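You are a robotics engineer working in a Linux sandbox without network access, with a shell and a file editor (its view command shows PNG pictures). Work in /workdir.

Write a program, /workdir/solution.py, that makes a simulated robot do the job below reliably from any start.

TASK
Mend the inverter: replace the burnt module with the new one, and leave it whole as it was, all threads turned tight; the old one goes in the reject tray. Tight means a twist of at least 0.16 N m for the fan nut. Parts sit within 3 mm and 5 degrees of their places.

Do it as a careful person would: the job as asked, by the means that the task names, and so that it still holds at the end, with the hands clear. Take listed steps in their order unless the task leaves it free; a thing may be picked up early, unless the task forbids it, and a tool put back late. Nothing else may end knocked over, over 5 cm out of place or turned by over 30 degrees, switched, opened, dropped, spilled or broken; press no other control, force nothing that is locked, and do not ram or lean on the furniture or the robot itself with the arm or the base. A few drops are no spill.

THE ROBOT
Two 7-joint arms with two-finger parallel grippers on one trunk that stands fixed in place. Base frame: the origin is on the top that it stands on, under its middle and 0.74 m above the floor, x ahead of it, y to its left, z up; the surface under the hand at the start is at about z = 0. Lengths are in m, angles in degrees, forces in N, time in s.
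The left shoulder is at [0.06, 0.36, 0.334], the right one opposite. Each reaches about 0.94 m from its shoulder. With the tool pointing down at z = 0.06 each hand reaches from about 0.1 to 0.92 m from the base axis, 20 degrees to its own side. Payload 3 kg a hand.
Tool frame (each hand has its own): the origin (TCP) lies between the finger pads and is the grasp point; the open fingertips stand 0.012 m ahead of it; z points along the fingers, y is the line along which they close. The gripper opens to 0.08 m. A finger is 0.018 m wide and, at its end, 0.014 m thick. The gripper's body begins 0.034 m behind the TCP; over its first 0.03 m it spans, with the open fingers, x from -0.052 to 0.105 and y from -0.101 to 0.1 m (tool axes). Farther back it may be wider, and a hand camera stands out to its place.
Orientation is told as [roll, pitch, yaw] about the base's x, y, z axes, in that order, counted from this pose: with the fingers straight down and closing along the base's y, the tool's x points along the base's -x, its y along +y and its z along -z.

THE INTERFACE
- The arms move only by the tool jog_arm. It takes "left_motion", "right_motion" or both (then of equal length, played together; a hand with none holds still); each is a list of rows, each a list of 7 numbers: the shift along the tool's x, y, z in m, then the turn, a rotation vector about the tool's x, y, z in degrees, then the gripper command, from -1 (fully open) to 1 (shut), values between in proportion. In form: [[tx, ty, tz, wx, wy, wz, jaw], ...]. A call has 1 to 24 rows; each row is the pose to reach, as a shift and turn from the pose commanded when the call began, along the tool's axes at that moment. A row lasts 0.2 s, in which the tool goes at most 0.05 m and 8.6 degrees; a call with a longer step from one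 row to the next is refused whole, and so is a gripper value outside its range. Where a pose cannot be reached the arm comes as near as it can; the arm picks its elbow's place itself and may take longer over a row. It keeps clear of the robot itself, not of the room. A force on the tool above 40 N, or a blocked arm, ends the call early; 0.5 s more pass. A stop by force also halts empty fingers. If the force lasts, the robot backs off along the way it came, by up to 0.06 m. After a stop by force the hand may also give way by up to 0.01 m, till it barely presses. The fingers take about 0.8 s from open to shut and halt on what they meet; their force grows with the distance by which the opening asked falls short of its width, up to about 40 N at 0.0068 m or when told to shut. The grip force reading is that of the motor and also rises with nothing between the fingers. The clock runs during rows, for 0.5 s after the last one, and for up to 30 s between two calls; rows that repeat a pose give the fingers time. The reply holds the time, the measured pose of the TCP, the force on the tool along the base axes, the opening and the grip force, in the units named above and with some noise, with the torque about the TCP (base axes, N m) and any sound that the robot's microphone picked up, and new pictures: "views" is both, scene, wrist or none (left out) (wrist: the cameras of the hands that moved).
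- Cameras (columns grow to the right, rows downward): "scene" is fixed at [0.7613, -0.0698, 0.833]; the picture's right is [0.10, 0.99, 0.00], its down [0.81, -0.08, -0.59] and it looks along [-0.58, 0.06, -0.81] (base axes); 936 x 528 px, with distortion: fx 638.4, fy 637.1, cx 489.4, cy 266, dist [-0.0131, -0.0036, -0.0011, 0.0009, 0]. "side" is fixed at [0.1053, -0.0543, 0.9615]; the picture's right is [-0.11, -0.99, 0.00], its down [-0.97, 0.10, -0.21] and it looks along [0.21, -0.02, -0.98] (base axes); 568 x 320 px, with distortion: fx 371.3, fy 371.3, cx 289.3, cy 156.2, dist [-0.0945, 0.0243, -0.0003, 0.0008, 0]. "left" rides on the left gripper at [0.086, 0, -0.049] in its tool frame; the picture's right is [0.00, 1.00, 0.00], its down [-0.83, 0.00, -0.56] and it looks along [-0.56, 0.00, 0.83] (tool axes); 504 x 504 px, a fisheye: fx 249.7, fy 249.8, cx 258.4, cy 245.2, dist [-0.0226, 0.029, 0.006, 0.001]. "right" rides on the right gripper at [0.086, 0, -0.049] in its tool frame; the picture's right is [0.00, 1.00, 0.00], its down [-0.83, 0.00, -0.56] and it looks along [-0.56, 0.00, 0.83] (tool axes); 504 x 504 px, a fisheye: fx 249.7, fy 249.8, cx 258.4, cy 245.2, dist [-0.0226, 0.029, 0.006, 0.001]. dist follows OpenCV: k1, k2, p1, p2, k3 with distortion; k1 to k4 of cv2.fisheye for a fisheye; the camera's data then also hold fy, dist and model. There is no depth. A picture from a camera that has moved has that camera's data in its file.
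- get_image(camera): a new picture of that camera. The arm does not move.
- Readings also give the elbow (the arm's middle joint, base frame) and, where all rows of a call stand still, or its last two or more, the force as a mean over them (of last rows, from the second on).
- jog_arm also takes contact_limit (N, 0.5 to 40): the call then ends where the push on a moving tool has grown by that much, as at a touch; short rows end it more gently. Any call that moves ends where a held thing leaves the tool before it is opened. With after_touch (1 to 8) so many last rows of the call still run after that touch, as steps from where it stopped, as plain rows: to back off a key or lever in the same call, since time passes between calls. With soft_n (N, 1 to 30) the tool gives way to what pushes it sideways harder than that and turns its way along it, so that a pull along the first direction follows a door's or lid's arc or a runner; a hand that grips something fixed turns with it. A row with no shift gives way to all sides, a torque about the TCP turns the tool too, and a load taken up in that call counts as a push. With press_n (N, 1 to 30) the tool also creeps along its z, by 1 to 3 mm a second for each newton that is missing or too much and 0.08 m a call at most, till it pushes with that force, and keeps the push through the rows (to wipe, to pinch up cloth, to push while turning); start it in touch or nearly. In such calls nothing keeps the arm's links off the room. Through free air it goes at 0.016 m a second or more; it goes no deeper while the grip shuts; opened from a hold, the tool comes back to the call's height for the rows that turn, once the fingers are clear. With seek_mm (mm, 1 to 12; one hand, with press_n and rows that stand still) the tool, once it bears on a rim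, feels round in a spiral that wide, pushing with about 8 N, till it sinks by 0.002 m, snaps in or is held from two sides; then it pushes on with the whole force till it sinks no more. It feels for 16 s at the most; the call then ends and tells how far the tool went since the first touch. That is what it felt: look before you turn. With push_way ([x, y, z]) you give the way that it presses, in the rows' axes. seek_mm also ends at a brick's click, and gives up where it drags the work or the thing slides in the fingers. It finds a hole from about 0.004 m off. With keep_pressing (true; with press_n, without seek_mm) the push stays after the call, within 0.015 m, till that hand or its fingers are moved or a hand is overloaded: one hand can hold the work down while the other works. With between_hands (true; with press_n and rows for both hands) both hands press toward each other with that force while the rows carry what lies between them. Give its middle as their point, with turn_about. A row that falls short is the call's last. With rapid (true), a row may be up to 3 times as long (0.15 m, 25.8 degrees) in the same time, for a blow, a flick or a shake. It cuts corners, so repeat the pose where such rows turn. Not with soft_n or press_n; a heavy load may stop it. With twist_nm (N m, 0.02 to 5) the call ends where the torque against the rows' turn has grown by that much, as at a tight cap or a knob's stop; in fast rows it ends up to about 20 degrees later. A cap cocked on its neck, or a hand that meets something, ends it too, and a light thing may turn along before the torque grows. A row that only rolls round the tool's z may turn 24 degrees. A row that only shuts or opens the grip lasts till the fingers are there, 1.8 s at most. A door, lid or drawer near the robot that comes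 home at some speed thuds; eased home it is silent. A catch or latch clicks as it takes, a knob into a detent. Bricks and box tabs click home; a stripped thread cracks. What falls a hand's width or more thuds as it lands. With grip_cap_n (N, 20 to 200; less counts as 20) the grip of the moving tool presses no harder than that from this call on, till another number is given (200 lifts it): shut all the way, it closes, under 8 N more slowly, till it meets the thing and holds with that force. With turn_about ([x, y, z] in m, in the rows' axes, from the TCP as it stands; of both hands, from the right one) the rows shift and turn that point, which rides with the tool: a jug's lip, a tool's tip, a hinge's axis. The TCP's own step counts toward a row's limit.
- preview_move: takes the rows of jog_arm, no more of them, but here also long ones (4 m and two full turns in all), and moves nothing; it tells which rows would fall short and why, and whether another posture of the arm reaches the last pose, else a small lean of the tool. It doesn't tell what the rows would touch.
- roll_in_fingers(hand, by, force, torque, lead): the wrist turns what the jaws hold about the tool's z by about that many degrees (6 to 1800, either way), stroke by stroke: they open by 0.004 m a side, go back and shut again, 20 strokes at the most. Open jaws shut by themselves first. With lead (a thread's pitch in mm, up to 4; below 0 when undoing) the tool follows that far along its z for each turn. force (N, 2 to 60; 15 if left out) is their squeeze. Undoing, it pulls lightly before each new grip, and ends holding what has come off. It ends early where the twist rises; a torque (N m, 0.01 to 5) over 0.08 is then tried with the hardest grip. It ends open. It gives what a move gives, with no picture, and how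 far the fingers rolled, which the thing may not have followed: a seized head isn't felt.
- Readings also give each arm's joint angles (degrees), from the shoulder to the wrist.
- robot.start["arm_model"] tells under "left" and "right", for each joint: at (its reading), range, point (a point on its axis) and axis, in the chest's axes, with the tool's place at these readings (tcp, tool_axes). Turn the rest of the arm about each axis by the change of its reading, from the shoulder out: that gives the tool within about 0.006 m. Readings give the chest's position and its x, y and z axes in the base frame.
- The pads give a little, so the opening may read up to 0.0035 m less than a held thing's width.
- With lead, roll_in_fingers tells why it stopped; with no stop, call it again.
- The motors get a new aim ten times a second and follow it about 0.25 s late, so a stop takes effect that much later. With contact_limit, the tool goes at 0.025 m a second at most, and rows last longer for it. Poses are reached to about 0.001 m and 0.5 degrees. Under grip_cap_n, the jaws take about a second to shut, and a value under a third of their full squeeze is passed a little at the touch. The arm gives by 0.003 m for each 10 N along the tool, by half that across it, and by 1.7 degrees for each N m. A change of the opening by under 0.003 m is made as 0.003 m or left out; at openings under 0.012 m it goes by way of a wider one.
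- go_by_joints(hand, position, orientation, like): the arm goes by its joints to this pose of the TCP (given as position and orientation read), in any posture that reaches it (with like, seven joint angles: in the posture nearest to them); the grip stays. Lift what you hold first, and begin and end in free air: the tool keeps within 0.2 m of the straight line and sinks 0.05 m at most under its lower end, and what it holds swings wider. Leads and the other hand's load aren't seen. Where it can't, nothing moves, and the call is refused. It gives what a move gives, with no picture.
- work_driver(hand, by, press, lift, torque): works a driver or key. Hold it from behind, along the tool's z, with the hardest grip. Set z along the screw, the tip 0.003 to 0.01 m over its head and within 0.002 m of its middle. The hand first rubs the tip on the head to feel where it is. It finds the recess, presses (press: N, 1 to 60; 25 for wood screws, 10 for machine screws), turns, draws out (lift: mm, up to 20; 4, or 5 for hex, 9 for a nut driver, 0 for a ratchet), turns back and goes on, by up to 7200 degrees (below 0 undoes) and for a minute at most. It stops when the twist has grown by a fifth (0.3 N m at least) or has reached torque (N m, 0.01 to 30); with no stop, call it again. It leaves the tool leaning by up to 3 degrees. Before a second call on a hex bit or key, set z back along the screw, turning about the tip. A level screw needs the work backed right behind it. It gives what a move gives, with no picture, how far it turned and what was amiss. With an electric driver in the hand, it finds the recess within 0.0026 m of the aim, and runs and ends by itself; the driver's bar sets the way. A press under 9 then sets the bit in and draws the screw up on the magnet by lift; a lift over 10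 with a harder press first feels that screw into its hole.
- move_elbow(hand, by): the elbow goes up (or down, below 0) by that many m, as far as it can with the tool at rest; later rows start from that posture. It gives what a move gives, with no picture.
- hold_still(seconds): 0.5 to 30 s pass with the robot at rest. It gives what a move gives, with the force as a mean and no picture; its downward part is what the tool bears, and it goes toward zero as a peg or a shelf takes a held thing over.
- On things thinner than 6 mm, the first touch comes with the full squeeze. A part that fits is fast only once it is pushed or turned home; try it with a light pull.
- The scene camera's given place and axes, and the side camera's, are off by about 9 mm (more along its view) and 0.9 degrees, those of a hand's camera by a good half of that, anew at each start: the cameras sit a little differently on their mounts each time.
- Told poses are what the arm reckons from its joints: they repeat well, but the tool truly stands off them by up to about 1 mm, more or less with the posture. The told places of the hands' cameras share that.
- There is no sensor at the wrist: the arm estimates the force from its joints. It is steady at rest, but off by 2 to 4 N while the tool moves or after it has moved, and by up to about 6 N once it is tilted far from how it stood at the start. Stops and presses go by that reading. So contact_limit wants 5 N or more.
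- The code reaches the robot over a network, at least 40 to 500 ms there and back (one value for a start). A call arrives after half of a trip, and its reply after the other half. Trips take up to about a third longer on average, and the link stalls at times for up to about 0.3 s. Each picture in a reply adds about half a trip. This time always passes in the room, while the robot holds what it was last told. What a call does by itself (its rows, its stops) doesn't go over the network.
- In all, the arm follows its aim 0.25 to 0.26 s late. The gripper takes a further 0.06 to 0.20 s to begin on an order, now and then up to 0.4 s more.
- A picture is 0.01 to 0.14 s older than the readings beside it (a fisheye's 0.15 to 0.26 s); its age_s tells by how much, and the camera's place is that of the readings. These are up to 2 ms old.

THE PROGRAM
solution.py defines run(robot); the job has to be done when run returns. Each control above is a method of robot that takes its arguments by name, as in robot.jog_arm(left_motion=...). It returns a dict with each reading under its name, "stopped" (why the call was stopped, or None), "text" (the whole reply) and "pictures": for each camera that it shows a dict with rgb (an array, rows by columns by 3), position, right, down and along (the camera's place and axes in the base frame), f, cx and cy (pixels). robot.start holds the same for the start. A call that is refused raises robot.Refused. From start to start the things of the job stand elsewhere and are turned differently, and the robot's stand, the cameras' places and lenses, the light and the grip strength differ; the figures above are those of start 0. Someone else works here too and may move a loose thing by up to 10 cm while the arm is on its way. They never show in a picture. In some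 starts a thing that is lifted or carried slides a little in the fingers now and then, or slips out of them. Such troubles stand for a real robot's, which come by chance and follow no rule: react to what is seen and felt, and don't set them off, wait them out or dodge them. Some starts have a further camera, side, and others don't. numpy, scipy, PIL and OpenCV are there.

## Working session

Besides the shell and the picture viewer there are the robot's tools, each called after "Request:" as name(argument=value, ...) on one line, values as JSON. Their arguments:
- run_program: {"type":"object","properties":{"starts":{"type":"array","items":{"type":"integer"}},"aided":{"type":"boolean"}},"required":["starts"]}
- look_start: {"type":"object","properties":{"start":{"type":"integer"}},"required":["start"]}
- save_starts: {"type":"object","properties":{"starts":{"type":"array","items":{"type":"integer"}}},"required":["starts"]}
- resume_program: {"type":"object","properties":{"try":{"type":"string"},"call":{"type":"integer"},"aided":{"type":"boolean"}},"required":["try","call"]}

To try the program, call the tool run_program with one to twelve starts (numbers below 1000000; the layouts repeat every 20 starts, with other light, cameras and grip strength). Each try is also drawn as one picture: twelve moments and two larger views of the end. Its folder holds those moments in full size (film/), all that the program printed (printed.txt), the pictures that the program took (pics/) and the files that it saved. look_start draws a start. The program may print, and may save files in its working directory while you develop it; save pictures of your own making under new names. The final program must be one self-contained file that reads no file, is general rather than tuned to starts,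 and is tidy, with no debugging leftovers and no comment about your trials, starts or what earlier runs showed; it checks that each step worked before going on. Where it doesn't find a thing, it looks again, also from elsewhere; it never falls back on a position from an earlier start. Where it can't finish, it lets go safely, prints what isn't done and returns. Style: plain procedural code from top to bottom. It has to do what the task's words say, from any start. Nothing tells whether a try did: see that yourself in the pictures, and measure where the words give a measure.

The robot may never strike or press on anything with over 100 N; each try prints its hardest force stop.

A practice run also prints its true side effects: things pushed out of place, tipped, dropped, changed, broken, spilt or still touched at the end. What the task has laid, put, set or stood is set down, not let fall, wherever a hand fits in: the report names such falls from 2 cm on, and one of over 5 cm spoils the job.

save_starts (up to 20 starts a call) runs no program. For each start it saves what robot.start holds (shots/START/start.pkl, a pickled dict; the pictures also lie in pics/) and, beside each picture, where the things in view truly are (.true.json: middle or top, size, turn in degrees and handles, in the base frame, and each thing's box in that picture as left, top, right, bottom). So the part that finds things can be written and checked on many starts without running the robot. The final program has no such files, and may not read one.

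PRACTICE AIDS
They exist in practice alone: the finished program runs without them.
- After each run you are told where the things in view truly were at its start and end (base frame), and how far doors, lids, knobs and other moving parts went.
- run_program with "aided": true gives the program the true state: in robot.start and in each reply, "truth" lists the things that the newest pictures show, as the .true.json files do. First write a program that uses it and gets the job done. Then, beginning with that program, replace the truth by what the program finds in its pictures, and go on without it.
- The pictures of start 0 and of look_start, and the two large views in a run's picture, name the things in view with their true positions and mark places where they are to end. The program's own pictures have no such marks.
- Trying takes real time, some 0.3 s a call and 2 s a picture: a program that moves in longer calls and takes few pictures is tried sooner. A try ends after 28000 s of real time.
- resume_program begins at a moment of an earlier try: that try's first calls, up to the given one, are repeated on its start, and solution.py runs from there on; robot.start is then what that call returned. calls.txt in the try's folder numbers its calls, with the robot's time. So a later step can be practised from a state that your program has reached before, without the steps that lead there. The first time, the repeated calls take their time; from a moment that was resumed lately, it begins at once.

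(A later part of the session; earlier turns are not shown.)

Request:
run_program(starts=[0,1,2,9,10,11,16,17], aided=true)

```text
start 0: the program ran to its end; ended at 844 s after 499 calls; force stops 0; side effects: none; picture: runs/023_start0/film.png
truly, at the start (base frame, m): finned heat sink middle [0.304, 0.045, 0.06], turned -90.0 degrees; fan bracket middle [0.304, 0.045, 0.084], turned -90.0 degrees; new module middle [0.272, -0.096, 0.021], turned -20.0 degrees; fan nut middle [0.304, 0.107, 0.085], turned -90.0 degrees; fan nut middle [0.304, -0.017, 0.085], turned -90.0 degrees; burnt module middle [0.304, 0.045, 0.035], turned -90.0 degrees; reject tray top [0.287, -0.27, 0.012], turned -90.0 degrees; inverter leaflet middle [0.615, 0.004, 0.133], turned -94.0 degrees; inverter chassis middle [0.322, 0.045, 0.047], turned -90.0 degrees; repair kit board middle [0.327, 0.045, 0.006], turned -90.0 degrees; reject tray middle [0.287, -0.27, 0.023], turned -90.0 degrees
truly, at the end (base frame, m): finned heat sink middle [0.303, 0.046, 0.06], turned -90.0 degrees; fan bracket middle [0.303, 0.046, 0.084], turned -90.0 degrees; new module middle [0.303, 0.046, 0.035], turned 90.0 degrees; fan nut middle [0.303, 0.108, 0.086], turned -143.0 degrees; fan nut middle [0.209, -0.02, 0.015], turned -105.0 degrees; burnt module middle [0.288, -0.272, 0.022], turned -120.0 degrees; reject tray top [0.287, -0.27, 0.012], turned -90.0 degrees; inverter chassis middle [0.321, 0.046, 0.047], turned -90.0 degrees; repair kit board middle [0.327, 0.045, 0.006], turned -90.0 degrees; inverter leaflet middle [0.615, 0.004, 0.133], turned -94.0 degrees; reject tray middle [0.287, -0.27, 0.023], turned -90.0 degrees
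Mishap: stopped in row 19 (left hand): the held thing left the tool; the commanded pose is now the measured one
Mishap while withdrawing: the new module is no longer held
Mishap: stopped in row 5 (left hand): the held thing left the tool; the commanded pose is now the measured one
Mishap: the left nut has shifted in the fingers
Mishap: the left nut has shifted in the fingers
Mishap: the left nut has shifted in the fingers
Mishap: there is no room to take the right nut
Mishap: there is no room to take the right nut
Mishap: there is no room to take the right nut
Mishap: there is no room to take the right nut
Mishap: there is no room to take the right nut
Not done: screw on the right nut; tighten the nuts; check the inverter
time 844.1

start 1: the program ran to its end; ended at 677 s after 428 calls; force stops 0; side effects: none; picture: runs/023_start1/film.png
truly, at the start (base frame, m): finned heat sink middle [0.354, -0.055, 0.06], turned -90.0 degrees; fan bracket middle [0.354, -0.055, 0.084], turned -90.0 degrees; new module middle [0.251, -0.041, 0.018], turned 100.0 degrees; fan nut middle [0.354, 0.007, 0.085], turned -90.0 degrees; fan nut middle [0.354, -0.117, 0.085], turned -90.0 degrees; burnt module middle [0.354, -0.055, 0.035], turned -90.0 degrees; reject tray top [0.337, -0.37, 0.012], turned -90.0 degrees; inverter leaflet middle [0.671, -0.05, 0.133], turned -94.0 degrees; inverter chassis middle [0.372, -0.055, 0.047], turned -90.0 degrees; repair kit board middle [0.377, -0.055, 0.006], turned -90.0 degrees; reject tray middle [0.337, -0.37, 0.023], turned -90.0 degrees
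truly, at the end (base frame, m): finned heat sink middle [0.35, 0.14, 0.023], turned -90.0 degrees; fan bracket middle [0.42, -0.249, 0.017], turned -45.0 degrees; new module middle [0.489, -0.05, 0.018], turned 89.0 degrees; fan nut middle [0.259, -0.18, 0.015], turned -146.0 degrees; fan nut middle [0.26, 0.07, 0.015], turned -138.0 degrees; burnt module middle [0.338, -0.371, 0.022], turned -120.0 degrees; reject tray top [0.337, -0.37, 0.012], turned -90.0 degrees; inverter chassis middle [0.372, -0.055, 0.047], turned -90.0 degrees; repair kit board middle [0.377, -0.055, 0.006], turned -90.0 degrees; inverter leaflet middle [0.671, -0.05, 0.133], turned -94.0 degrees; reject tray middle [0.337, -0.37, 0.023], turned -90.0 degrees
Mishap: the new module has shifted in the fingers
Mishap: the new module has shifted in the fingers
Mishap: the new module has shifted in the fingers
Mishap: the new module has shifted in the fingers
Mishap: the new module has shifted in the fingers
Not done: fit the new module; fit the heat sink; fit the fan bracket; screw on the left nut; screw on the right nut; tighten the nuts; check the inverter
time 676.8

start 2: the program ran to its end; ended at 1170 s after 720 calls; force stops 0; side effects: none; picture: runs/023_start2/film.png
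truly, at the start (base frame, m): finned heat sink middle [0.254, 0.045, 0.06], turned -90.0 degrees; fan bracket middle [0.254, 0.045, 0.084], turned -90.0 degrees; new module middle [0.113, -0.096, 0.015], turned 163.0 degrees; fan nut middle [0.254, 0.107, 0.085], turned -90.0 degrees; fan nut middle [0.254, -0.017, 0.085], turned -90.0 degrees; burnt module middle [0.254, 0.045, 0.035], turned -90.0 degrees; reject tray top [0.237, -0.27, 0.012], turned -90.0 degrees; circuit board middle [0.875, 0.372, 0.118], turned 179.0 degrees; inverter leaflet middle [0.556, -0.028, 0.133], turned -91.0 degrees
truly, at the end (base frame, m): finned heat sink middle [0.254, 0.047, 0.06], turned -91.0 degrees; fan bracket middle [0.254, 0.048, 0.084], turned -91.0 degrees; new module middle [0.254, 0.048, 0.035], turned -91.0 degrees; fan nut middle [0.255, 0.11, 0.085], turned -154.0 degrees; fan nut middle [0.253, -0.014, 0.085], turned -65.0 degrees; burnt module middle [0.24, -0.272, 0.022], turned -120.0 degrees; reject tray top [0.237, -0.27, 0.012], turned -90.0 degrees; inverter chassis middle [0.272, 0.048, 0.047], turned -91.0 degrees; repair kit board middle [0.277, 0.045, 0.006], turned -90.0 degrees; inverter leaflet middle [0.556, -0.028, 0.133], turned -91.0 degrees; reject tray middle [0.237, -0.27, 0.023], turned -90.0 degrees
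Mishap: the left nut has shifted in the fingers
Mishap: the left nut has shifted in the fingers
Mishap: the left nut has shifted in the fingers
Mishap: the right nut has shifted in the fingers
Mishap: the right nut has shifted in the fingers
The inverter is mended.
time 1170.3

start 9: the program ran to its end; ended at 847 s after 448 calls; force stops 0; side effects: none; picture: runs/023_start9/film.png
truly, at the start (base frame, m): finned heat sink middle [0.304, 0.045, 0.06], turned -90.0 degrees; fan bracket middle [0.304, 0.045, 0.084], turned -90.0 degrees; new module middle [0.265, -0.099, 0.022], turned 141.0 degrees; fan nut middle [0.304, 0.107, 0.085], turned -90.0 degrees; fan nut middle [0.304, -0.017, 0.085], turned -90.0 degrees; burnt module middle [0.304, 0.045, 0.035], turned -90.0 degrees; reject tray top [0.287, -0.27, 0.012], turned -90.0 degrees; inverter leaflet middle [0.614, 0.023, 0.133], turned -90.0 degrees; inverter chassis middle [0.322, 0.045, 0.047], turned -90.0 degrees; repair kit board middle [0.327, 0.045, 0.006], turned -90.0 degrees; reject tray middle [0.287, -0.27, 0.023], turned -90.0 degrees; circuit board middle [0.925, 0.372, 0.118], turned 179.0 degrees
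truly, at the end (base frame, m): finned heat sink middle [0.303, 0.045, 0.06], turned -90.0 degrees; fan bracket middle [0.304, 0.044, 0.084], turned -90.0 degrees; new module middle [0.304, 0.045, 0.035], turned -90.0 degrees; fan nut middle [0.208, 0.04, 0.015], turned -112.0 degrees; fan nut middle [0.208, -0.03, 0.015], turned -113.0 degrees; burnt module middle [0.289, -0.269, 0.022], turned -120.0 degrees; reject tray top [0.287, -0.27, 0.012], turned -90.0 degrees; inverter chassis middle [0.322, 0.045, 0.047], turned -90.0 degrees; repair kit board middle [0.327, 0.045, 0.006], turned -90.0 degrees; reject tray middle [0.287, -0.27, 0.023], turned -90.0 degrees; inverter leaflet middle [0.614, 0.023, 0.133], turned -90.0 degrees
Mishap: stopped in row 4 (left hand): the held thing left the tool; the commanded pose is now the measured one
Mishap: the left nut has shifted in the fingers
Mishap: the left nut has shifted in the fingers
Mishap: the left nut has shifted in the fingers
Mishap: the left nut has shifted in the fingers
Mishap: the left nut has shifted in the fingers
Not done: screw on the left nut; screw on the right nut; tighten the nuts; check the inverter
time 845.9

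start 10: the program ran to its end; ended at 1216 s after 803 calls; force stops 0; side effects: none; picture: runs/023_start10/film.png
truly, at the start (base frame, m): finned heat sink middle [0.254, 0.045, 0.06], turned -90.0 degrees; fan bracket middle [0.254, 0.045, 0.084], turned -90.0 degrees; new module middle [0.136, 0.02, 0.018], turned -119.0 degrees; fan nut middle [0.254, 0.107, 0.085], turned -90.0 degrees; fan nut middle [0.254, -0.017, 0.085], turned -90.0 degrees; burnt module middle [0.254, 0.045, 0.035], turned -90.0 degrees; reject tray top [0.237, -0.27, 0.012], turned -90.0 degrees; inverter leaflet middle [0.562, 0.02, 0.133], turned -84.0 degrees; inverter chassis middle [0.272, 0.045, 0.047], turned -90.0 degrees; repair kit board middle [0.277, 0.045, 0.006], turned -90.0 degrees
truly, at the end (base frame, m): finned heat sink middle [0.253, 0.046, 0.06], turned -90.0 degrees; fan bracket middle [0.254, 0.046, 0.084], turned -90.0 degrees; new module middle [0.254, 0.045, 0.035], turned 89.0 degrees; fan nut middle [0.254, 0.107, 0.085], turned -155.0 degrees; fan nut middle [0.253, -0.017, 0.085], turned -98.0 degrees; burnt module middle [0.238, -0.272, 0.022], turned -120.0 degrees; reject tray top [0.237, -0.27, 0.012], turned -90.0 degrees; inverter chassis middle [0.272, 0.045, 0.047], turned -90.0 degrees; repair kit board middle [0.277, 0.045, 0.006], turned -90.0 degrees; inverter leaflet middle [0.562, 0.02, 0.133], turned -84.0 degrees; reject tray middle [0.237, -0.27, 0.023], turned -90.0 degrees
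Mishap: the right nut has shifted in the fingers
The inverter is mended.
time 1216.3

start 11: the program ran to its end; ended at 506 s after 262 calls; force stops 0; side effects: none; picture: runs/023_start11/film.png
truly, at the start (base frame, m): finned heat sink middle [0.304, 0.045, 0.06], turned -90.0 degrees; fan bracket middle [0.304, 0.045, 0.084], turned -90.0 degrees; new module middle [0.268, -0.118, 0.022], turned -108.0 degrees; fan nut middle [0.304, 0.107, 0.085], turned -90.0 degrees; fan nut middle [0.304, -0.017, 0.085], turned -90.0 degrees; burnt module middle [0.304, 0.045, 0.035], turned -90.0 degrees; reject tray top [0.287, -0.27, 0.012], turned -90.0 degrees; inverter leaflet middle [0.597, 0.013, 0.133], turned -88.0 degrees; inverter chassis middle [0.322, 0.045, 0.047], turned -90.0 degrees; repair kit board middle [0.327, 0.045, 0.006], turned -90.0 degrees; reject tray middle [0.287, -0.27, 0.023], turned -90.0 degrees
truly, at the end (base frame, m): finned heat sink middle [0.361, 0.24, 0.023], turned -89.0 degrees; fan bracket middle [0.401, -0.12, 0.017], turned -135.0 degrees; new module middle [0.309, 0.064, 0.041], turned -101.0 degrees; fan nut middle [0.211, 0.041, 0.015], turned -72.0 degrees; fan nut middle [0.199, -0.079, 0.015], turned -148.0 degrees; burnt module middle [0.286, -0.273, 0.022], turned -120.0 degrees; reject tray top [0.287, -0.27, 0.012], turned -90.0 degrees; inverter chassis middle [0.322, 0.045, 0.047], turned -90.0 degrees; repair kit board middle [0.327, 0.045, 0.006], turned -90.0 degrees; inverter leaflet middle [0.597, 0.013, 0.133], turned -88.0 degrees; reject tray middle [0.287, -0.27, 0.023], turned -90.0 degrees
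Mishap: stopped in row 4 (left hand): the held thing left the tool; the commanded pose is now the measured one
Mishap: stopped in row 6 (left hand): the held thing left the tool; the commanded pose is now the measured one
Mishap: stopped in row 8 (left hand): the held thing left the tool; the commanded pose is now the measured one
Mishap: there is no room to take the new module
Mishap: there is no room to take the new module
Mishap: there is no room to take the new module
Mishap: there is no room to take the new module
Not done: fit the new module; fit the heat sink; fit the fan bracket; screw on the left nut; screw on the right nut; tighten the nuts; check the inverter
time 506.2

start 16: the program ran to its end; ended at 724 s after 424 calls; force stops 0; side effects: none; picture: runs/023_start16/film.png
truly, at the start (base frame, m): finned heat sink middle [0.354, -0.005, 0.06], turned -90.0 degrees; fan bracket middle [0.354, -0.005, 0.084], turned -90.0 degrees; new module middle [0.216, -0.083, 0.015], turned -89.0 degrees; fan nut middle [0.354, 0.057, 0.085], turned -90.0 degrees; fan nut middle [0.354, -0.067, 0.085], turned -90.0 degrees; burnt module middle [0.354, -0.005, 0.035], turned -90.0 degrees; reject tray top [0.337, -0.32, 0.012], turned -90.0 degrees; inverter leaflet middle [0.65, 0.03, 0.133], turned -90.0 degrees; reject tray middle [0.337, -0.32, 0.023], turned -90.0 degrees; inverter chassis middle [0.372, -0.005, 0.047], turned -90.0 degrees; repair kit board middle [0.377, -0.005, 0.006], turned -90.0 degrees
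truly, at the end (base frame, m): finned heat sink middle [0.354, -0.006, 0.06], turned -90.0 degrees; fan bracket middle [0.353, -0.005, 0.084], turned -90.0 degrees; new module middle [0.354, -0.005, 0.035], turned -90.0 degrees; fan nut middle [0.259, -0.01, 0.015], turned -68.0 degrees; fan nut middle [0.259, 0.059, 0.015], turned -78.0 degrees; burnt module middle [0.339, -0.323, 0.022], turned -120.0 degrees; reject tray top [0.337, -0.32, 0.012], turned -90.0 degrees; inverter chassis middle [0.372, -0.005, 0.047], turned -90.0 degrees; repair kit board middle [0.377, -0.005, 0.006], turned -90.0 degrees; reject tray middle [0.337, -0.32, 0.023], turned -90.0 degrees; inverter leaflet middle [0.65, 0.03, 0.133], turned -90.0 degrees
Mishap: the left nut has shifted in the fingers
Mishap: the left nut has shifted in the fingers
Mishap: the left nut has shifted in the fingers
Mishap: the left nut has shifted in the fingers
Mishap: the left nut has shifted in the fingers
Not done: screw on the left nut; screw on the right nut; tighten the nuts; check the inverter
time 723.5

start 17: the program ran to its end; ended at 408 s after 255 calls; force stops 0; side effects: none; picture: runs/023_start17/film.png
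truly, at the start (base frame, m): finned heat sink middle [0.254, -0.055, 0.06], turned -90.0 degrees; fan bracket middle [0.254, -0.055, 0.084], turned -90.0 degrees; new module middle [0.13, -0.222, 0.018], turned -23.0 degrees; fan nut middle [0.254, 0.007, 0.085], turned -90.0 degrees; fan nut middle [0.254, -0.117, 0.085], turned -90.0 degrees; burnt module middle [0.254, -0.055, 0.035], turned -90.0 degrees; reject tray top [0.237, -0.37, 0.012], turned -90.0 degrees; inverter leaflet middle [0.561, -0.023, 0.133], turned -94.0 degrees; reject tray middle [0.237, -0.37, 0.023], turned -90.0 degrees; inverter chassis middle [0.272, -0.055, 0.047], turned -90.0 degrees
truly, at the end (base frame, m): finned heat sink middle [0.301, 0.14, 0.023], turned -90.0 degrees; fan bracket middle [0.32, -0.25, 0.017], turned -45.0 degrees; new module middle [0.13, -0.222, 0.018], turned -23.0 degrees; fan nut middle [0.159, -0.08, 0.015], turned -47.0 degrees; fan nut middle [0.161, -0.15, 0.015], turned -47.0 degrees; burnt module middle [0.263, -0.371, 0.022], turned -150.0 degrees; reject tray top [0.237, -0.37, 0.012], turned -90.0 degrees; reject tray middle [0.237, -0.37, 0.023], turned -90.0 degrees; inverter chassis middle [0.272, -0.055, 0.047], turned -90.0 degrees; repair kit board middle [0.277, -0.055, 0.006], turned -90.0 degrees
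Mishap: the hand fell short of its goal
Mishap while withdrawing: the hand fell short of its goal
Mishap while withdrawing: the hand fell short of its goal
Mishap while withdrawing: the hand fell short of its goal
Mishap: the hand fell short of its goal
Mishap while withdrawing: the hand fell short of its goal
Mishap while withdrawing: the hand fell short of its goal
Mishap while withdrawing: the hand fell short of its goal
Mishap: the hand fell short of its goal
Mishap while withdrawing: the hand fell short of its goal
Mishap while withdrawing: the hand fell short of its goal
Mishap while withdrawing: the hand fell short of its goal
Mishap: the hand fell short of its goal
Mishap while withdrawing: the hand fell short of its goal
Mishap while withdrawing: the hand fell short of its goal
Mishap while withdrawing: the hand fell short of its goal
Mishap: the hand fell short of its goal
Mishap while withdrawing: the hand fell short of its goal
Mishap while withdrawing: the hand fell short of its goal
Mishap while withdrawing: the hand fell short of its goal
Mishap: the hand fell short of its goal
Mishap while withdrawing: the hand fell short of its goal
Mishap while withdrawing: the hand fell short of its goal
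Mishap while withdrawing: the hand fell short of its goal
Not done: fit the new module; fit the heat sink; fit the fan bracket; screw on the left nut; screw on the right nut; tighten the nuts; check the inverter
time 407.8
```

```bash
cd /workdir && n=$(grep -n ">> fit_part \['new" runs/023_start11/log.txt | head -1 | cut -d: -f1); sed -n "$n,\$p" runs/023_start11/log.txt | grep -v "preview \['every\|  shot" | sed "s/\[[-0-9,]*\] *$//; s/the commanded pose is now.*//" | cut -c1-210 | head -120
```

```text
>> fit_part ['new module']
>> choose_grasp ['new module']
<< choose_grasp [0.0, 0.0, 14.0] y-90.0 t165.0
228 t447 jog n6 [262.1, -125.3, 140.3] [0.1, 15.1, -108.7] F[-1.3, -0.8, -0.6] T-0.02 w52.4 0.0 
  see new module 0.016 True [1.0, 1.0, 0.64] [267.4, -118.8, 21.6] y-18.3 t0.5 err [-0.6, -0.8, -0.4] yaw -18.0 tilt 0 0.0s
230 t452 jog n17 [264.3, -127.3, 64.5] [0.0, 15.1, -108.2] F[0.1, -1.0, -1.1] T0.04 w52.4 0.1 
  see new module 0.016 True [1.0, 1.0, 0.68] [267.5, -119.1, 22.5] y-18.4 t0.6 err [-0.5, -1.1, 0.5] yaw -18.0 tilt 0 0.1s
232 t454 jog n2 [265.0, -125.9, 65.4] [0.0, 15.1, -108.3] F[0.5, -1.1, -1.5] T0.0 w52.4 0.0 
233 t455 jog n2 [265.3, -127.0, 65.4] [0.0, 15.1, -108.8] F[0.4, -1.1, -1.6] T-0.02 w52.4 0.1 
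234 t457 jog n2 [265.1, -126.1, 65.3] [-0.4, 14.8, -108.4] F[0.2, -1.2, -1.8] T-0.12 w52.4 0.0 
235 t458 jog n4 [266.0, -123.4, 55.3] [0.3, 14.7, -108.2] F[0.4, -1.6, -1.3] T0.02 w52.4 0.0 
236 t461 jog n11 [267.7, -119.5, 37.0] [0.0, 15.1, -108.8] F[0.2, -1.0, -1.5] T-0.04 w52.4 0.1 
237 t463 jog n1 [267.7, -119.6, 37.1] [0.0, 15.1, -108.8] F[0.3, -0.9, -1.4] T-0.05 w35.3 31.7 
238 t466 jog n6 [267.5, -119.2, 49.4] [0.0, 15.1, -108.7] F[-0.7, -0.8, -2.7] T0.14 w35.3 31.4 
239 t468 jog n6 [267.3, -119.7, 140.0] [0.0, 15.1, -108.7] F[-0.3, -1.5, -1.0] T0.0 w35.3 32.0 
>> lay_aside 
>> free_spot ['new module']
<< free_spot [380.0, 370.0, 18.0] y0.0 t0.0
241 t471 jog n16 [321.3, 113.8, 140.7] [0.1, 14.8, -99.9] F[-0.3, -1.4, -1.2] T-0.14 w0.0 13.7 [34,-6,13,157,-17,39,-39] ['stopped in row 8 (left hand): the held thing left the tool; 
!! lay_aside stopped in row 8 (left hand): the held thing left the tool; 
!! fit_part stopped in row 8 (left hand): the held thing left the tool; 
>> withdraw 
242 t472 jog n1 [321.3, 113.9, 140.7] [0.1, 14.9, -99.9] F[-0.5, -1.9, -1.3] T0.09 w14.0 0.2 
>> fit_part ['new module']
>> choose_grasp ['new module']
<< choose_grasp [0.0, 0.0, 14.0] y0.0 t180.0
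244 t474 jog n3 [320.9, 114.1, 170.9] [0.2, -0.1, -100.1] F[-0.9, -0.9, -1.3] T-0.19 w51.9 0.1 
  see new module 0.016 False [0.33, 0.28, 0.2]  err [12.3, 49.7, 85.7] yaw -11.0 tilt 0 0.1s
  see new module 0.14 False [0.56, 0.42, 0.4, 0.23]  err [12.3, 49.7, 85.7] yaw -11.0 tilt 0 0.1s
246 t479 jog n15 [361.4, -0.2, 329.5] [0.1, 30.1, 0.2] F[-0.1, -0.4, 0.1] T-0.12 w51.9 0.0 
  see new module 0.4 False [0.67, 0.66, 0.65, 0.63]  err [12.3, 49.7, 85.7] yaw -11.0 tilt 0 0.6s
248 t482 jog n7 [329.0, -170.4, 300.0] [0.1, 30.2, -29.8] F[0.5, -0.2, -1.1] T0.01 w51.9 0.1 
  see new module 0.4 False [0.62, 0.6, 0.6, 0.28]  err [12.3, 49.7, 85.7] yaw -11.0 tilt 0 0.8s
250 t487 jog n10 [401.2, 120.4, 329.3] [-0.2, 29.8, -0.1] F[-1.4, -0.1, 0.1] T-0.21 w51.9 0.0 
  see new module 0.4 False [0.68, 0.65, 0.64, 0.63]  err [12.3, 49.7, 85.7] yaw -11.0 tilt 0 0.7s
252 t491 jog n13 [299.2, -49.9, 280.9] [-0.5, 30.0, -90.3] F[-0.8, -1.3, -1.2] T-0.06 w51.9 0.1 
  see new module 0.4 True [0.7, 0.65, 0.58, 0.58] [359.6, 174.4, 17.1] y-2.2 t14.7 err [50.6, 110.4, -23.9] yaw -11.0 tilt 0 0.6s
>> choose_grasp ['new module']
<< choose_grasp [0.0, 0.0, 14.0] y0.0 t180.0
255 t496 jog n9 [355.4, 184.7, 139.6] [7.7, -13.0, -93.2] F[0.8, 0.0, -1.3] T-0.06 w51.9 0.1 
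  see new module 0.016 False [0.51, 0.47, 0.23]  err [50.6, 110.4, -23.9] yaw -11.0 tilt 0 0.1s
  see new module 0.14 False [0.51, 0.47, 0.47, 0.42]  err [50.6, 110.4, -23.9] yaw -11.0 tilt 0 0.1s
257 t500 jog n15 [361.7, -1.6, 329.5] [0.3, 30.4, -0.1] F[0.2, 0.7, 0.9] T-0.13 w51.9 0.0 
  see new module 0.4 True [0.68, 0.63, 0.61, 0.61] [359.4, 175.2, 15.4] y1.4 t13.9 err [50.4, 111.2, -25.6] yaw -11.0 tilt 0 0.7s
>> choose_grasp ['new module']
!! choose_grasp there is no room to take the new module
!! fit_part there is no room to take the new module
>> withdraw 
259 t503 jog n1 [361.6, -1.6, 329.3] [0.3, 30.4, 0.1] F[0.2, 0.5, 0.9] T-0.16 w65.9 0.0 
>> fit_part ['new module']
>> choose_grasp ['new module']
!! choose_grasp there is no room to take the new module
!! fit_part there is no room to take the new module
>> withdraw 
260 t504 jog n1 [361.6, -1.5, 329.2] [0.2, 30.4, 0.1] F[0.1, 0.5, 0.9] T-0.15 w79.9 0.0 
>> fit_part ['new module']
>> choose_grasp ['new module']
!! choose_grasp there is no room to take the new module
!! fit_part there is no room to take the new module
>> withdraw 
261 t505 jog n1 [361.6, -1.5, 329.2] [0.2, 30.4, 0.1] F[0.1, 0.5, 0.9] T-0.16 w79.9 0.0 
>> fit_part ['new module']
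>> choose_grasp ['new module']
!! choose_grasp there is no room to take the new module
!! fit_part there is no room to take the new module
>> withdraw 
262 t506 jog n1 [361.6, -1.5, 329.2] [0.2, 30.4, 0.1] F[0.1, 0.5, 0.9] T-0.16 w79.9 0.1 
mount [-2.13, -1.05, 9.33] [0.24, 0.26, 0.16]
```

View /workdir/runs/023_start11/film.png

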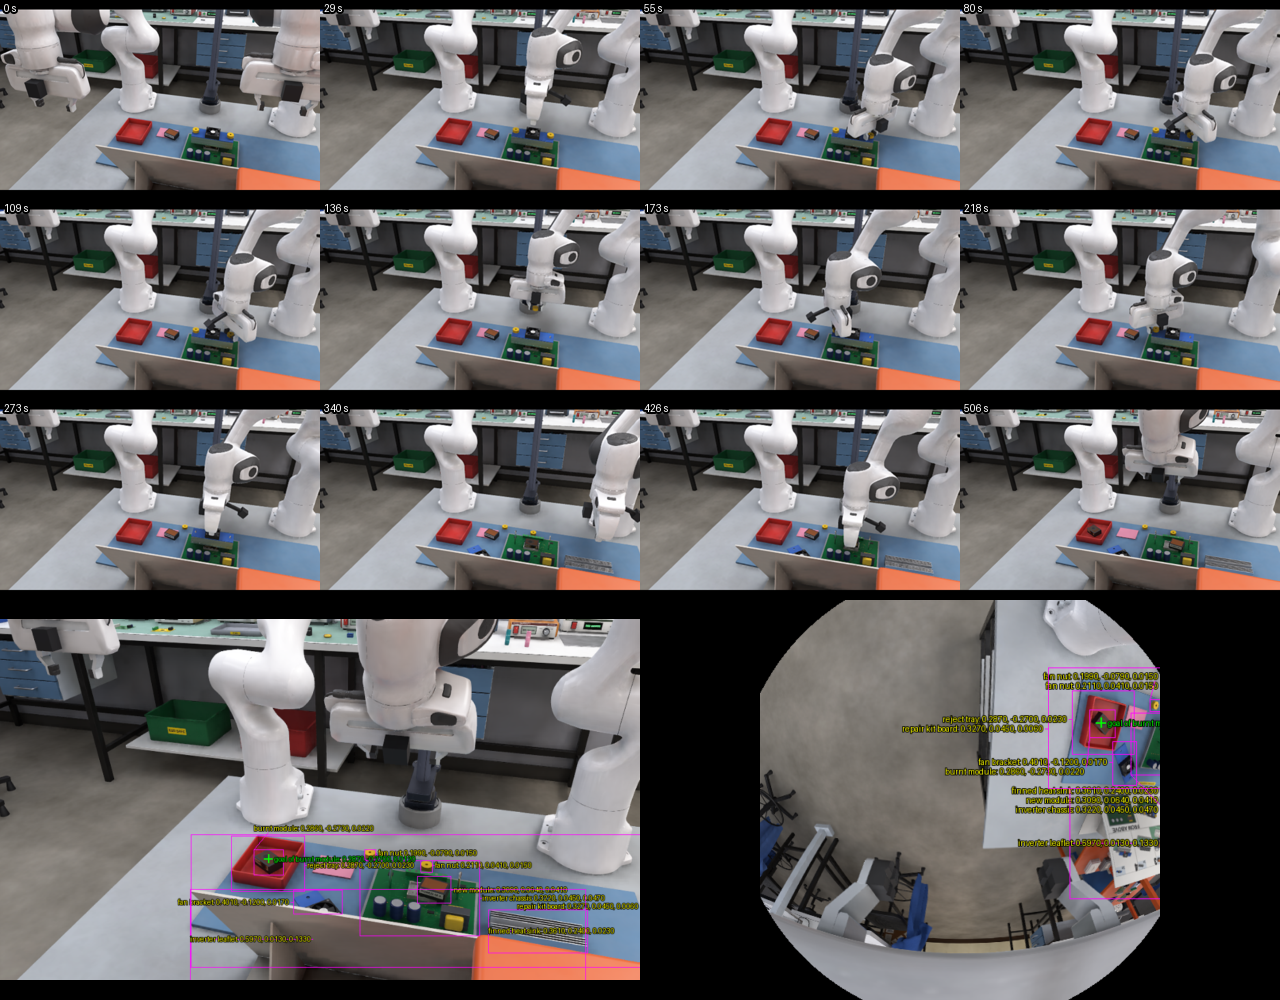

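```bash
cd /workdir && for st in 0 9 11; do echo "== $st"; grep -n -B7 -A12 "^[0-9].*held thing left" runs/023_start$st/log.txt | grep -v "preview \['every\|  shot\|choose_grasp\|free_spot\|!! " | sed "s/\[[-0-9,]*\] *$//; s/the commanded pose is now.*//; s/F\[[^]]*\] T[-0-9.]* //" | cut -c1-180; done | head -130
```

```text
== 0
320-  inhand new module True [1.0, 1.0, 1.0, 1.0] slide [0.1, -3.9, 0.6] [-12.1, -11.4, -89.4] [379.3, 369.0, 126.5] y-90.0 t0.6 err [0.3, 0.0, -0.5] yaw 90.0 tilt 1
321-  see heat sink 0.14 True [1.0, 1.0, 1.0, 0.86] [361.0, 242.3, 24.7] y-0.2 t0.2 err [1.0, 2.3, 1.7] yaw -1.0 tilt 0 0.3s
325->> set_down 
326:217 t401 jog n20 [380.2, 370.6, 47.6] [0.1, 15.0, -90.0] w16.5 0.0 [17,10,-22,163,-59,13,-37] ['stopped in row 19 (left hand): the held thing left the tool; 
330->> withdraw 
331-218 t406 jog n20 [380.2, 370.4, 139.8] [0.2, 14.9, -90.0] w0.0 29.9 
332->> lay_aside 
--
359-  see new module 0.016 True [1.0, 1.0, 0.78] [379.9, 371.1, 18.0] y-89.7 t0.3 err [-0.1, 0.1, 0.0] yaw 90.0 tilt 0 0.1s
360-232 t423 jog n2 [380.1, 370.8, 62.0] [0.2, 0.0, -179.6] w52.0 0.2 
361-233 t425 jog n4 [379.3, 370.8, 51.6] [0.2, 0.0, -179.6] w52.0 0.0 
362-234 t428 jog n11 [380.3, 371.8, 32.2] [-0.1, 0.0, -179.9] w52.0 0.1 
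363-235 t430 jog n1 [380.1, 371.6, 32.3] [-0.1, 0.0, -179.9] w35.2 40.2 
364-236 t432 jog n6 [380.4, 371.2, 43.8] [-0.1, 0.0, -179.9] w35.2 40.0 
365:237 t433 jog n6 [379.6, 371.1, 138.0] [-0.2, 0.2, -179.9] w0.0 31.0 [6,-15,-10,171,-6,24,-177] ['stopped in row 5 (left hand): the held thing left the tool; 
367->> withdraw 
368-238 t434 jog n1 [379.5, 371.1, 138.0] [-0.2, 0.1, -179.9] w14.1 0.0 
369->> fit_part ['new module']
373-240 t436 jog n2 [379.3, 371.5, 168.4] [-0.2, 0.2, -179.9] w52.0 0.1 
375-  see new module 0.016 False [0.25, 0.21, 0.07]  err [-0.4, -0.9, 106.0] yaw 90.0 tilt 0 0.0s
376-  see new module 0.14 True [0.97, 0.71, 0.07, 0.0] [378.8, 372.5, 17.7] y-89.4 t0.6 err [-1.2, 0.5, -0.3] yaw 90.0 tilt 0 0.1s
== 9
339-226 t457 jog n17 [379.4, 369.6, 61.5] [0.2, 0.1, -179.7] w52.1 0.0 
341-  see new module 0.016 True [1.0, 1.0, 0.42] [379.2, 369.6, 17.7] y-90.0 t0.6 err [0.2, 0.6, -0.3] yaw -90.0 tilt 0 0.0s
342-228 t459 jog n4 [379.5, 369.4, 51.6] [0.2, 0.1, -179.7] w52.1 0.3 
343-229 t462 jog n11 [379.2, 369.9, 31.3] [-0.3, 0.0, 179.9] w52.1 0.1 
344-230 t464 jog n1 [379.2, 369.9, 31.3] [-0.3, 0.0, 179.9] w35.2 40.6 
345-231 t466 jog n6 [379.4, 369.4, 43.4] [-0.3, 0.0, 179.8] w35.2 41.4 
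346:232 t467 jog n6 [378.6, 369.4, 114.0] [-0.4, 0.0, 179.9] w0.0 32.5 [23,-10,-29,170,-16,19,-170] ['stopped in row 4 (left hand): the held thing left the tool; 
348->> withdraw 
349-233 t469 jog n1 [378.5, 369.4, 113.9] [-0.3, -0.1, 179.9] w14.0 0.2 
350-234 t470 jog n4 [378.2, 369.3, 133.7] [-0.3, -0.1, 179.9] w14.0 0.1 
351-235 t472 jog n2 [378.5, 369.5, 140.1] [-0.2, -0.1, 179.9] w14.0 0.1 
352->> fit_part ['new module']
356-237 t474 jog n2 [379.0, 368.8, 144.1] [-0.2, -0.1, 179.9] w52.0 0.0 
358-  see new module 0.016 False [0.25, 0.21, 0.07]  err [-0.4, -4.5, 82.0] yaw -88.0 tilt 0 0.1s
== 11
93-  inhand left nut True [0.78, 0.78, 0.75, 0.75] slide [-0.0, 0.4, 0.5] [0.0, 0.0, 0.0] [210.3, 40.0, 134.1] y90.2 t0.1 err [-0.7, -0.0, 1.1] yaw 30.0 tilt 0
94-  see new module 0.14 True [0.99, 0.99, 0.99, 0.58] [268.6, -120.8, 21.1] y161.2 t0.9 err [0.6, -2.8, -0.9] yaw -18.0 tilt 0 0.1s
98->> set_down 
99:66 t137 jog n22 [211.0, 39.7, 121.6] [-0.1, 0.1, 0.3] w0.0 24.7 [39,-6,28,164,9,21,59] ['heard: thud', 'stopped in row 4 (left hand): the held thing left the tool; 
103->> withdraw 
104-67 t139 jog n1 [210.9, 39.7, 121.7] [-0.2, 0.1, 0.3] w14.0 0.0 
105-68 t140 jog n2 [210.6, 39.9, 140.2] [-0.2, 0.1, 0.3] w14.0 0.0 
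106->> take_off ['left nut']
108-  see left nut 0.016 False [0.13, 0.08, 0.0]  err [-0.4, -1.3, 99.6] yaw 18.0 tilt 0 0.0s
109-  see left nut 0.14 True [0.95, 0.95, 0.95, 0.21] [210.8, 40.7, 15.0] y90.0 t0.1 err [-0.2, -0.3, -0.0] yaw 18.0 tilt 0 0.1s
110->> take_off ['right nut']
111-70 t146 jog n24 [278.6, -1.8, 139.6] [-0.1, -0.1, -176.1] w34.0 0.0 
--
266-  see chassis 0.016 True [0.95, 0.94, 0.94] [304.3, 44.1, 0.7] y-0.4 t0.2 err [0.2, -0.9, 0.7] yaw 0.0 tilt 0 0.3s
267-175 t352 jog n2 [304.4, 44.1, 79.3] [-0.1, 0.3, -90.3] w51.8 0.1 
268-176 t353 jog n2 [304.1, 43.9, 80.5] [-0.1, 0.3, -90.3] w51.8 0.0 
269-177 t354 jog n2 [304.0, 44.1, 79.3] [0.0, -0.2, -90.3] w51.8 0.1 
270-178 t356 jog n4 [303.9, 44.7, 69.9] [0.3, -0.1, -90.6] w51.8 0.1 
271-179 t359 jog n12 [304.5, 43.9, 49.6] [0.3, -0.1, -90.6] w51.8 0.2 
272-180 t361 jog n1 [304.2, 44.4, 49.6] [-0.2, -0.2, -90.5] w35.3 32.5 [37,15,12,154,-14,11,-28] ['heard: pop']
273:181 t363 jog n6 [305.0, 44.1, 61.8] [-0.1, -0.3, -90.6] w0.0 21.6 [36,13,14,155,-12,13,-30] ['stopped in row 6 (left hand): the held thing left the tool; 
275->> withdraw 
276-182 t365 jog n1 [305.0, 44.1, 61.7] [-0.1, -0.3, -90.6] w14.0 0.0 
277-183 t366 jog n4 [304.8, 44.1, 81.9] [-0.1, -0.3, -90.6] w14.0 0.1 
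278-184 t368 jog n4 [304.4, 44.2, 139.5] [-0.1, -0.3, -90.6] w14.0 0.0 
279->> reject ['burnt module']
281-  see burnt module 0.016 False [0.57, 0.54, 0.49]  err [1.0, -1.0, 11.8] yaw 0.0 tilt 0 0.1s
282-  see burnt module 0.14 False [0.57, 0.33, 0.33, 0.12]  err [1.0, -1.0, 11.8] yaw 0.0 tilt 0 0.1s
283-186 t372 jog n14 [360.5, -0.1, 330.8] [0.1, 30.0, 0.1] w14.0 0.0 
285-  see burnt module 0.4 True [1.0, 1.0, 1.0, 0.99] [304.8, 40.4, 49.7] y-1.2 t6.1 err [0.8, -4.6, 13.7] yaw 0.0 tilt 0 0.6s
--
368-237 t463 jog n1 [267.7, -119.6, 37.1] [0.0, 15.1, -108.8] w35.3 31.7 
369-238 t466 jog n6 [267.5, -119.2, 49.4] [0.0, 15.1, -108.7] w35.3 31.4 
370-239 t468 jog n6 [267.3, -119.7, 140.0] [0.0, 15.1, -108.7] w35.3 32.0 
371->> lay_aside 
375:241 t471 jog n16 [321.3, 113.8, 140.7] [0.1, 14.8, -99.9] w0.0 13.7 [34,-6,13,157,-17,39,-39] ['stopped in row 8 (left hand): the held thing left the tool; 
378->> withdraw 
379-242 t472 jog n1 [321.3, 113.9, 140.7] [0.1, 14.9, -99.9] w14.0 0.2 
380->> fit_part ['new module']
384-244 t474 jog n3 [320.9, 114.1, 170.9] [0.2, -0.1, -100.1] w51.9 0.1 
386-  see new module 0.016 False [0.33, 0.28, 0.2]  err [12.3, 49.7, 85.7] yaw -11.0 tilt 0 0.1s
387-  see new module 0.14 False [0.56, 0.42, 0.4, 0.23]  err [12.3, 49.7, 85.7] yaw -11.0 tilt 0 0.1s
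```

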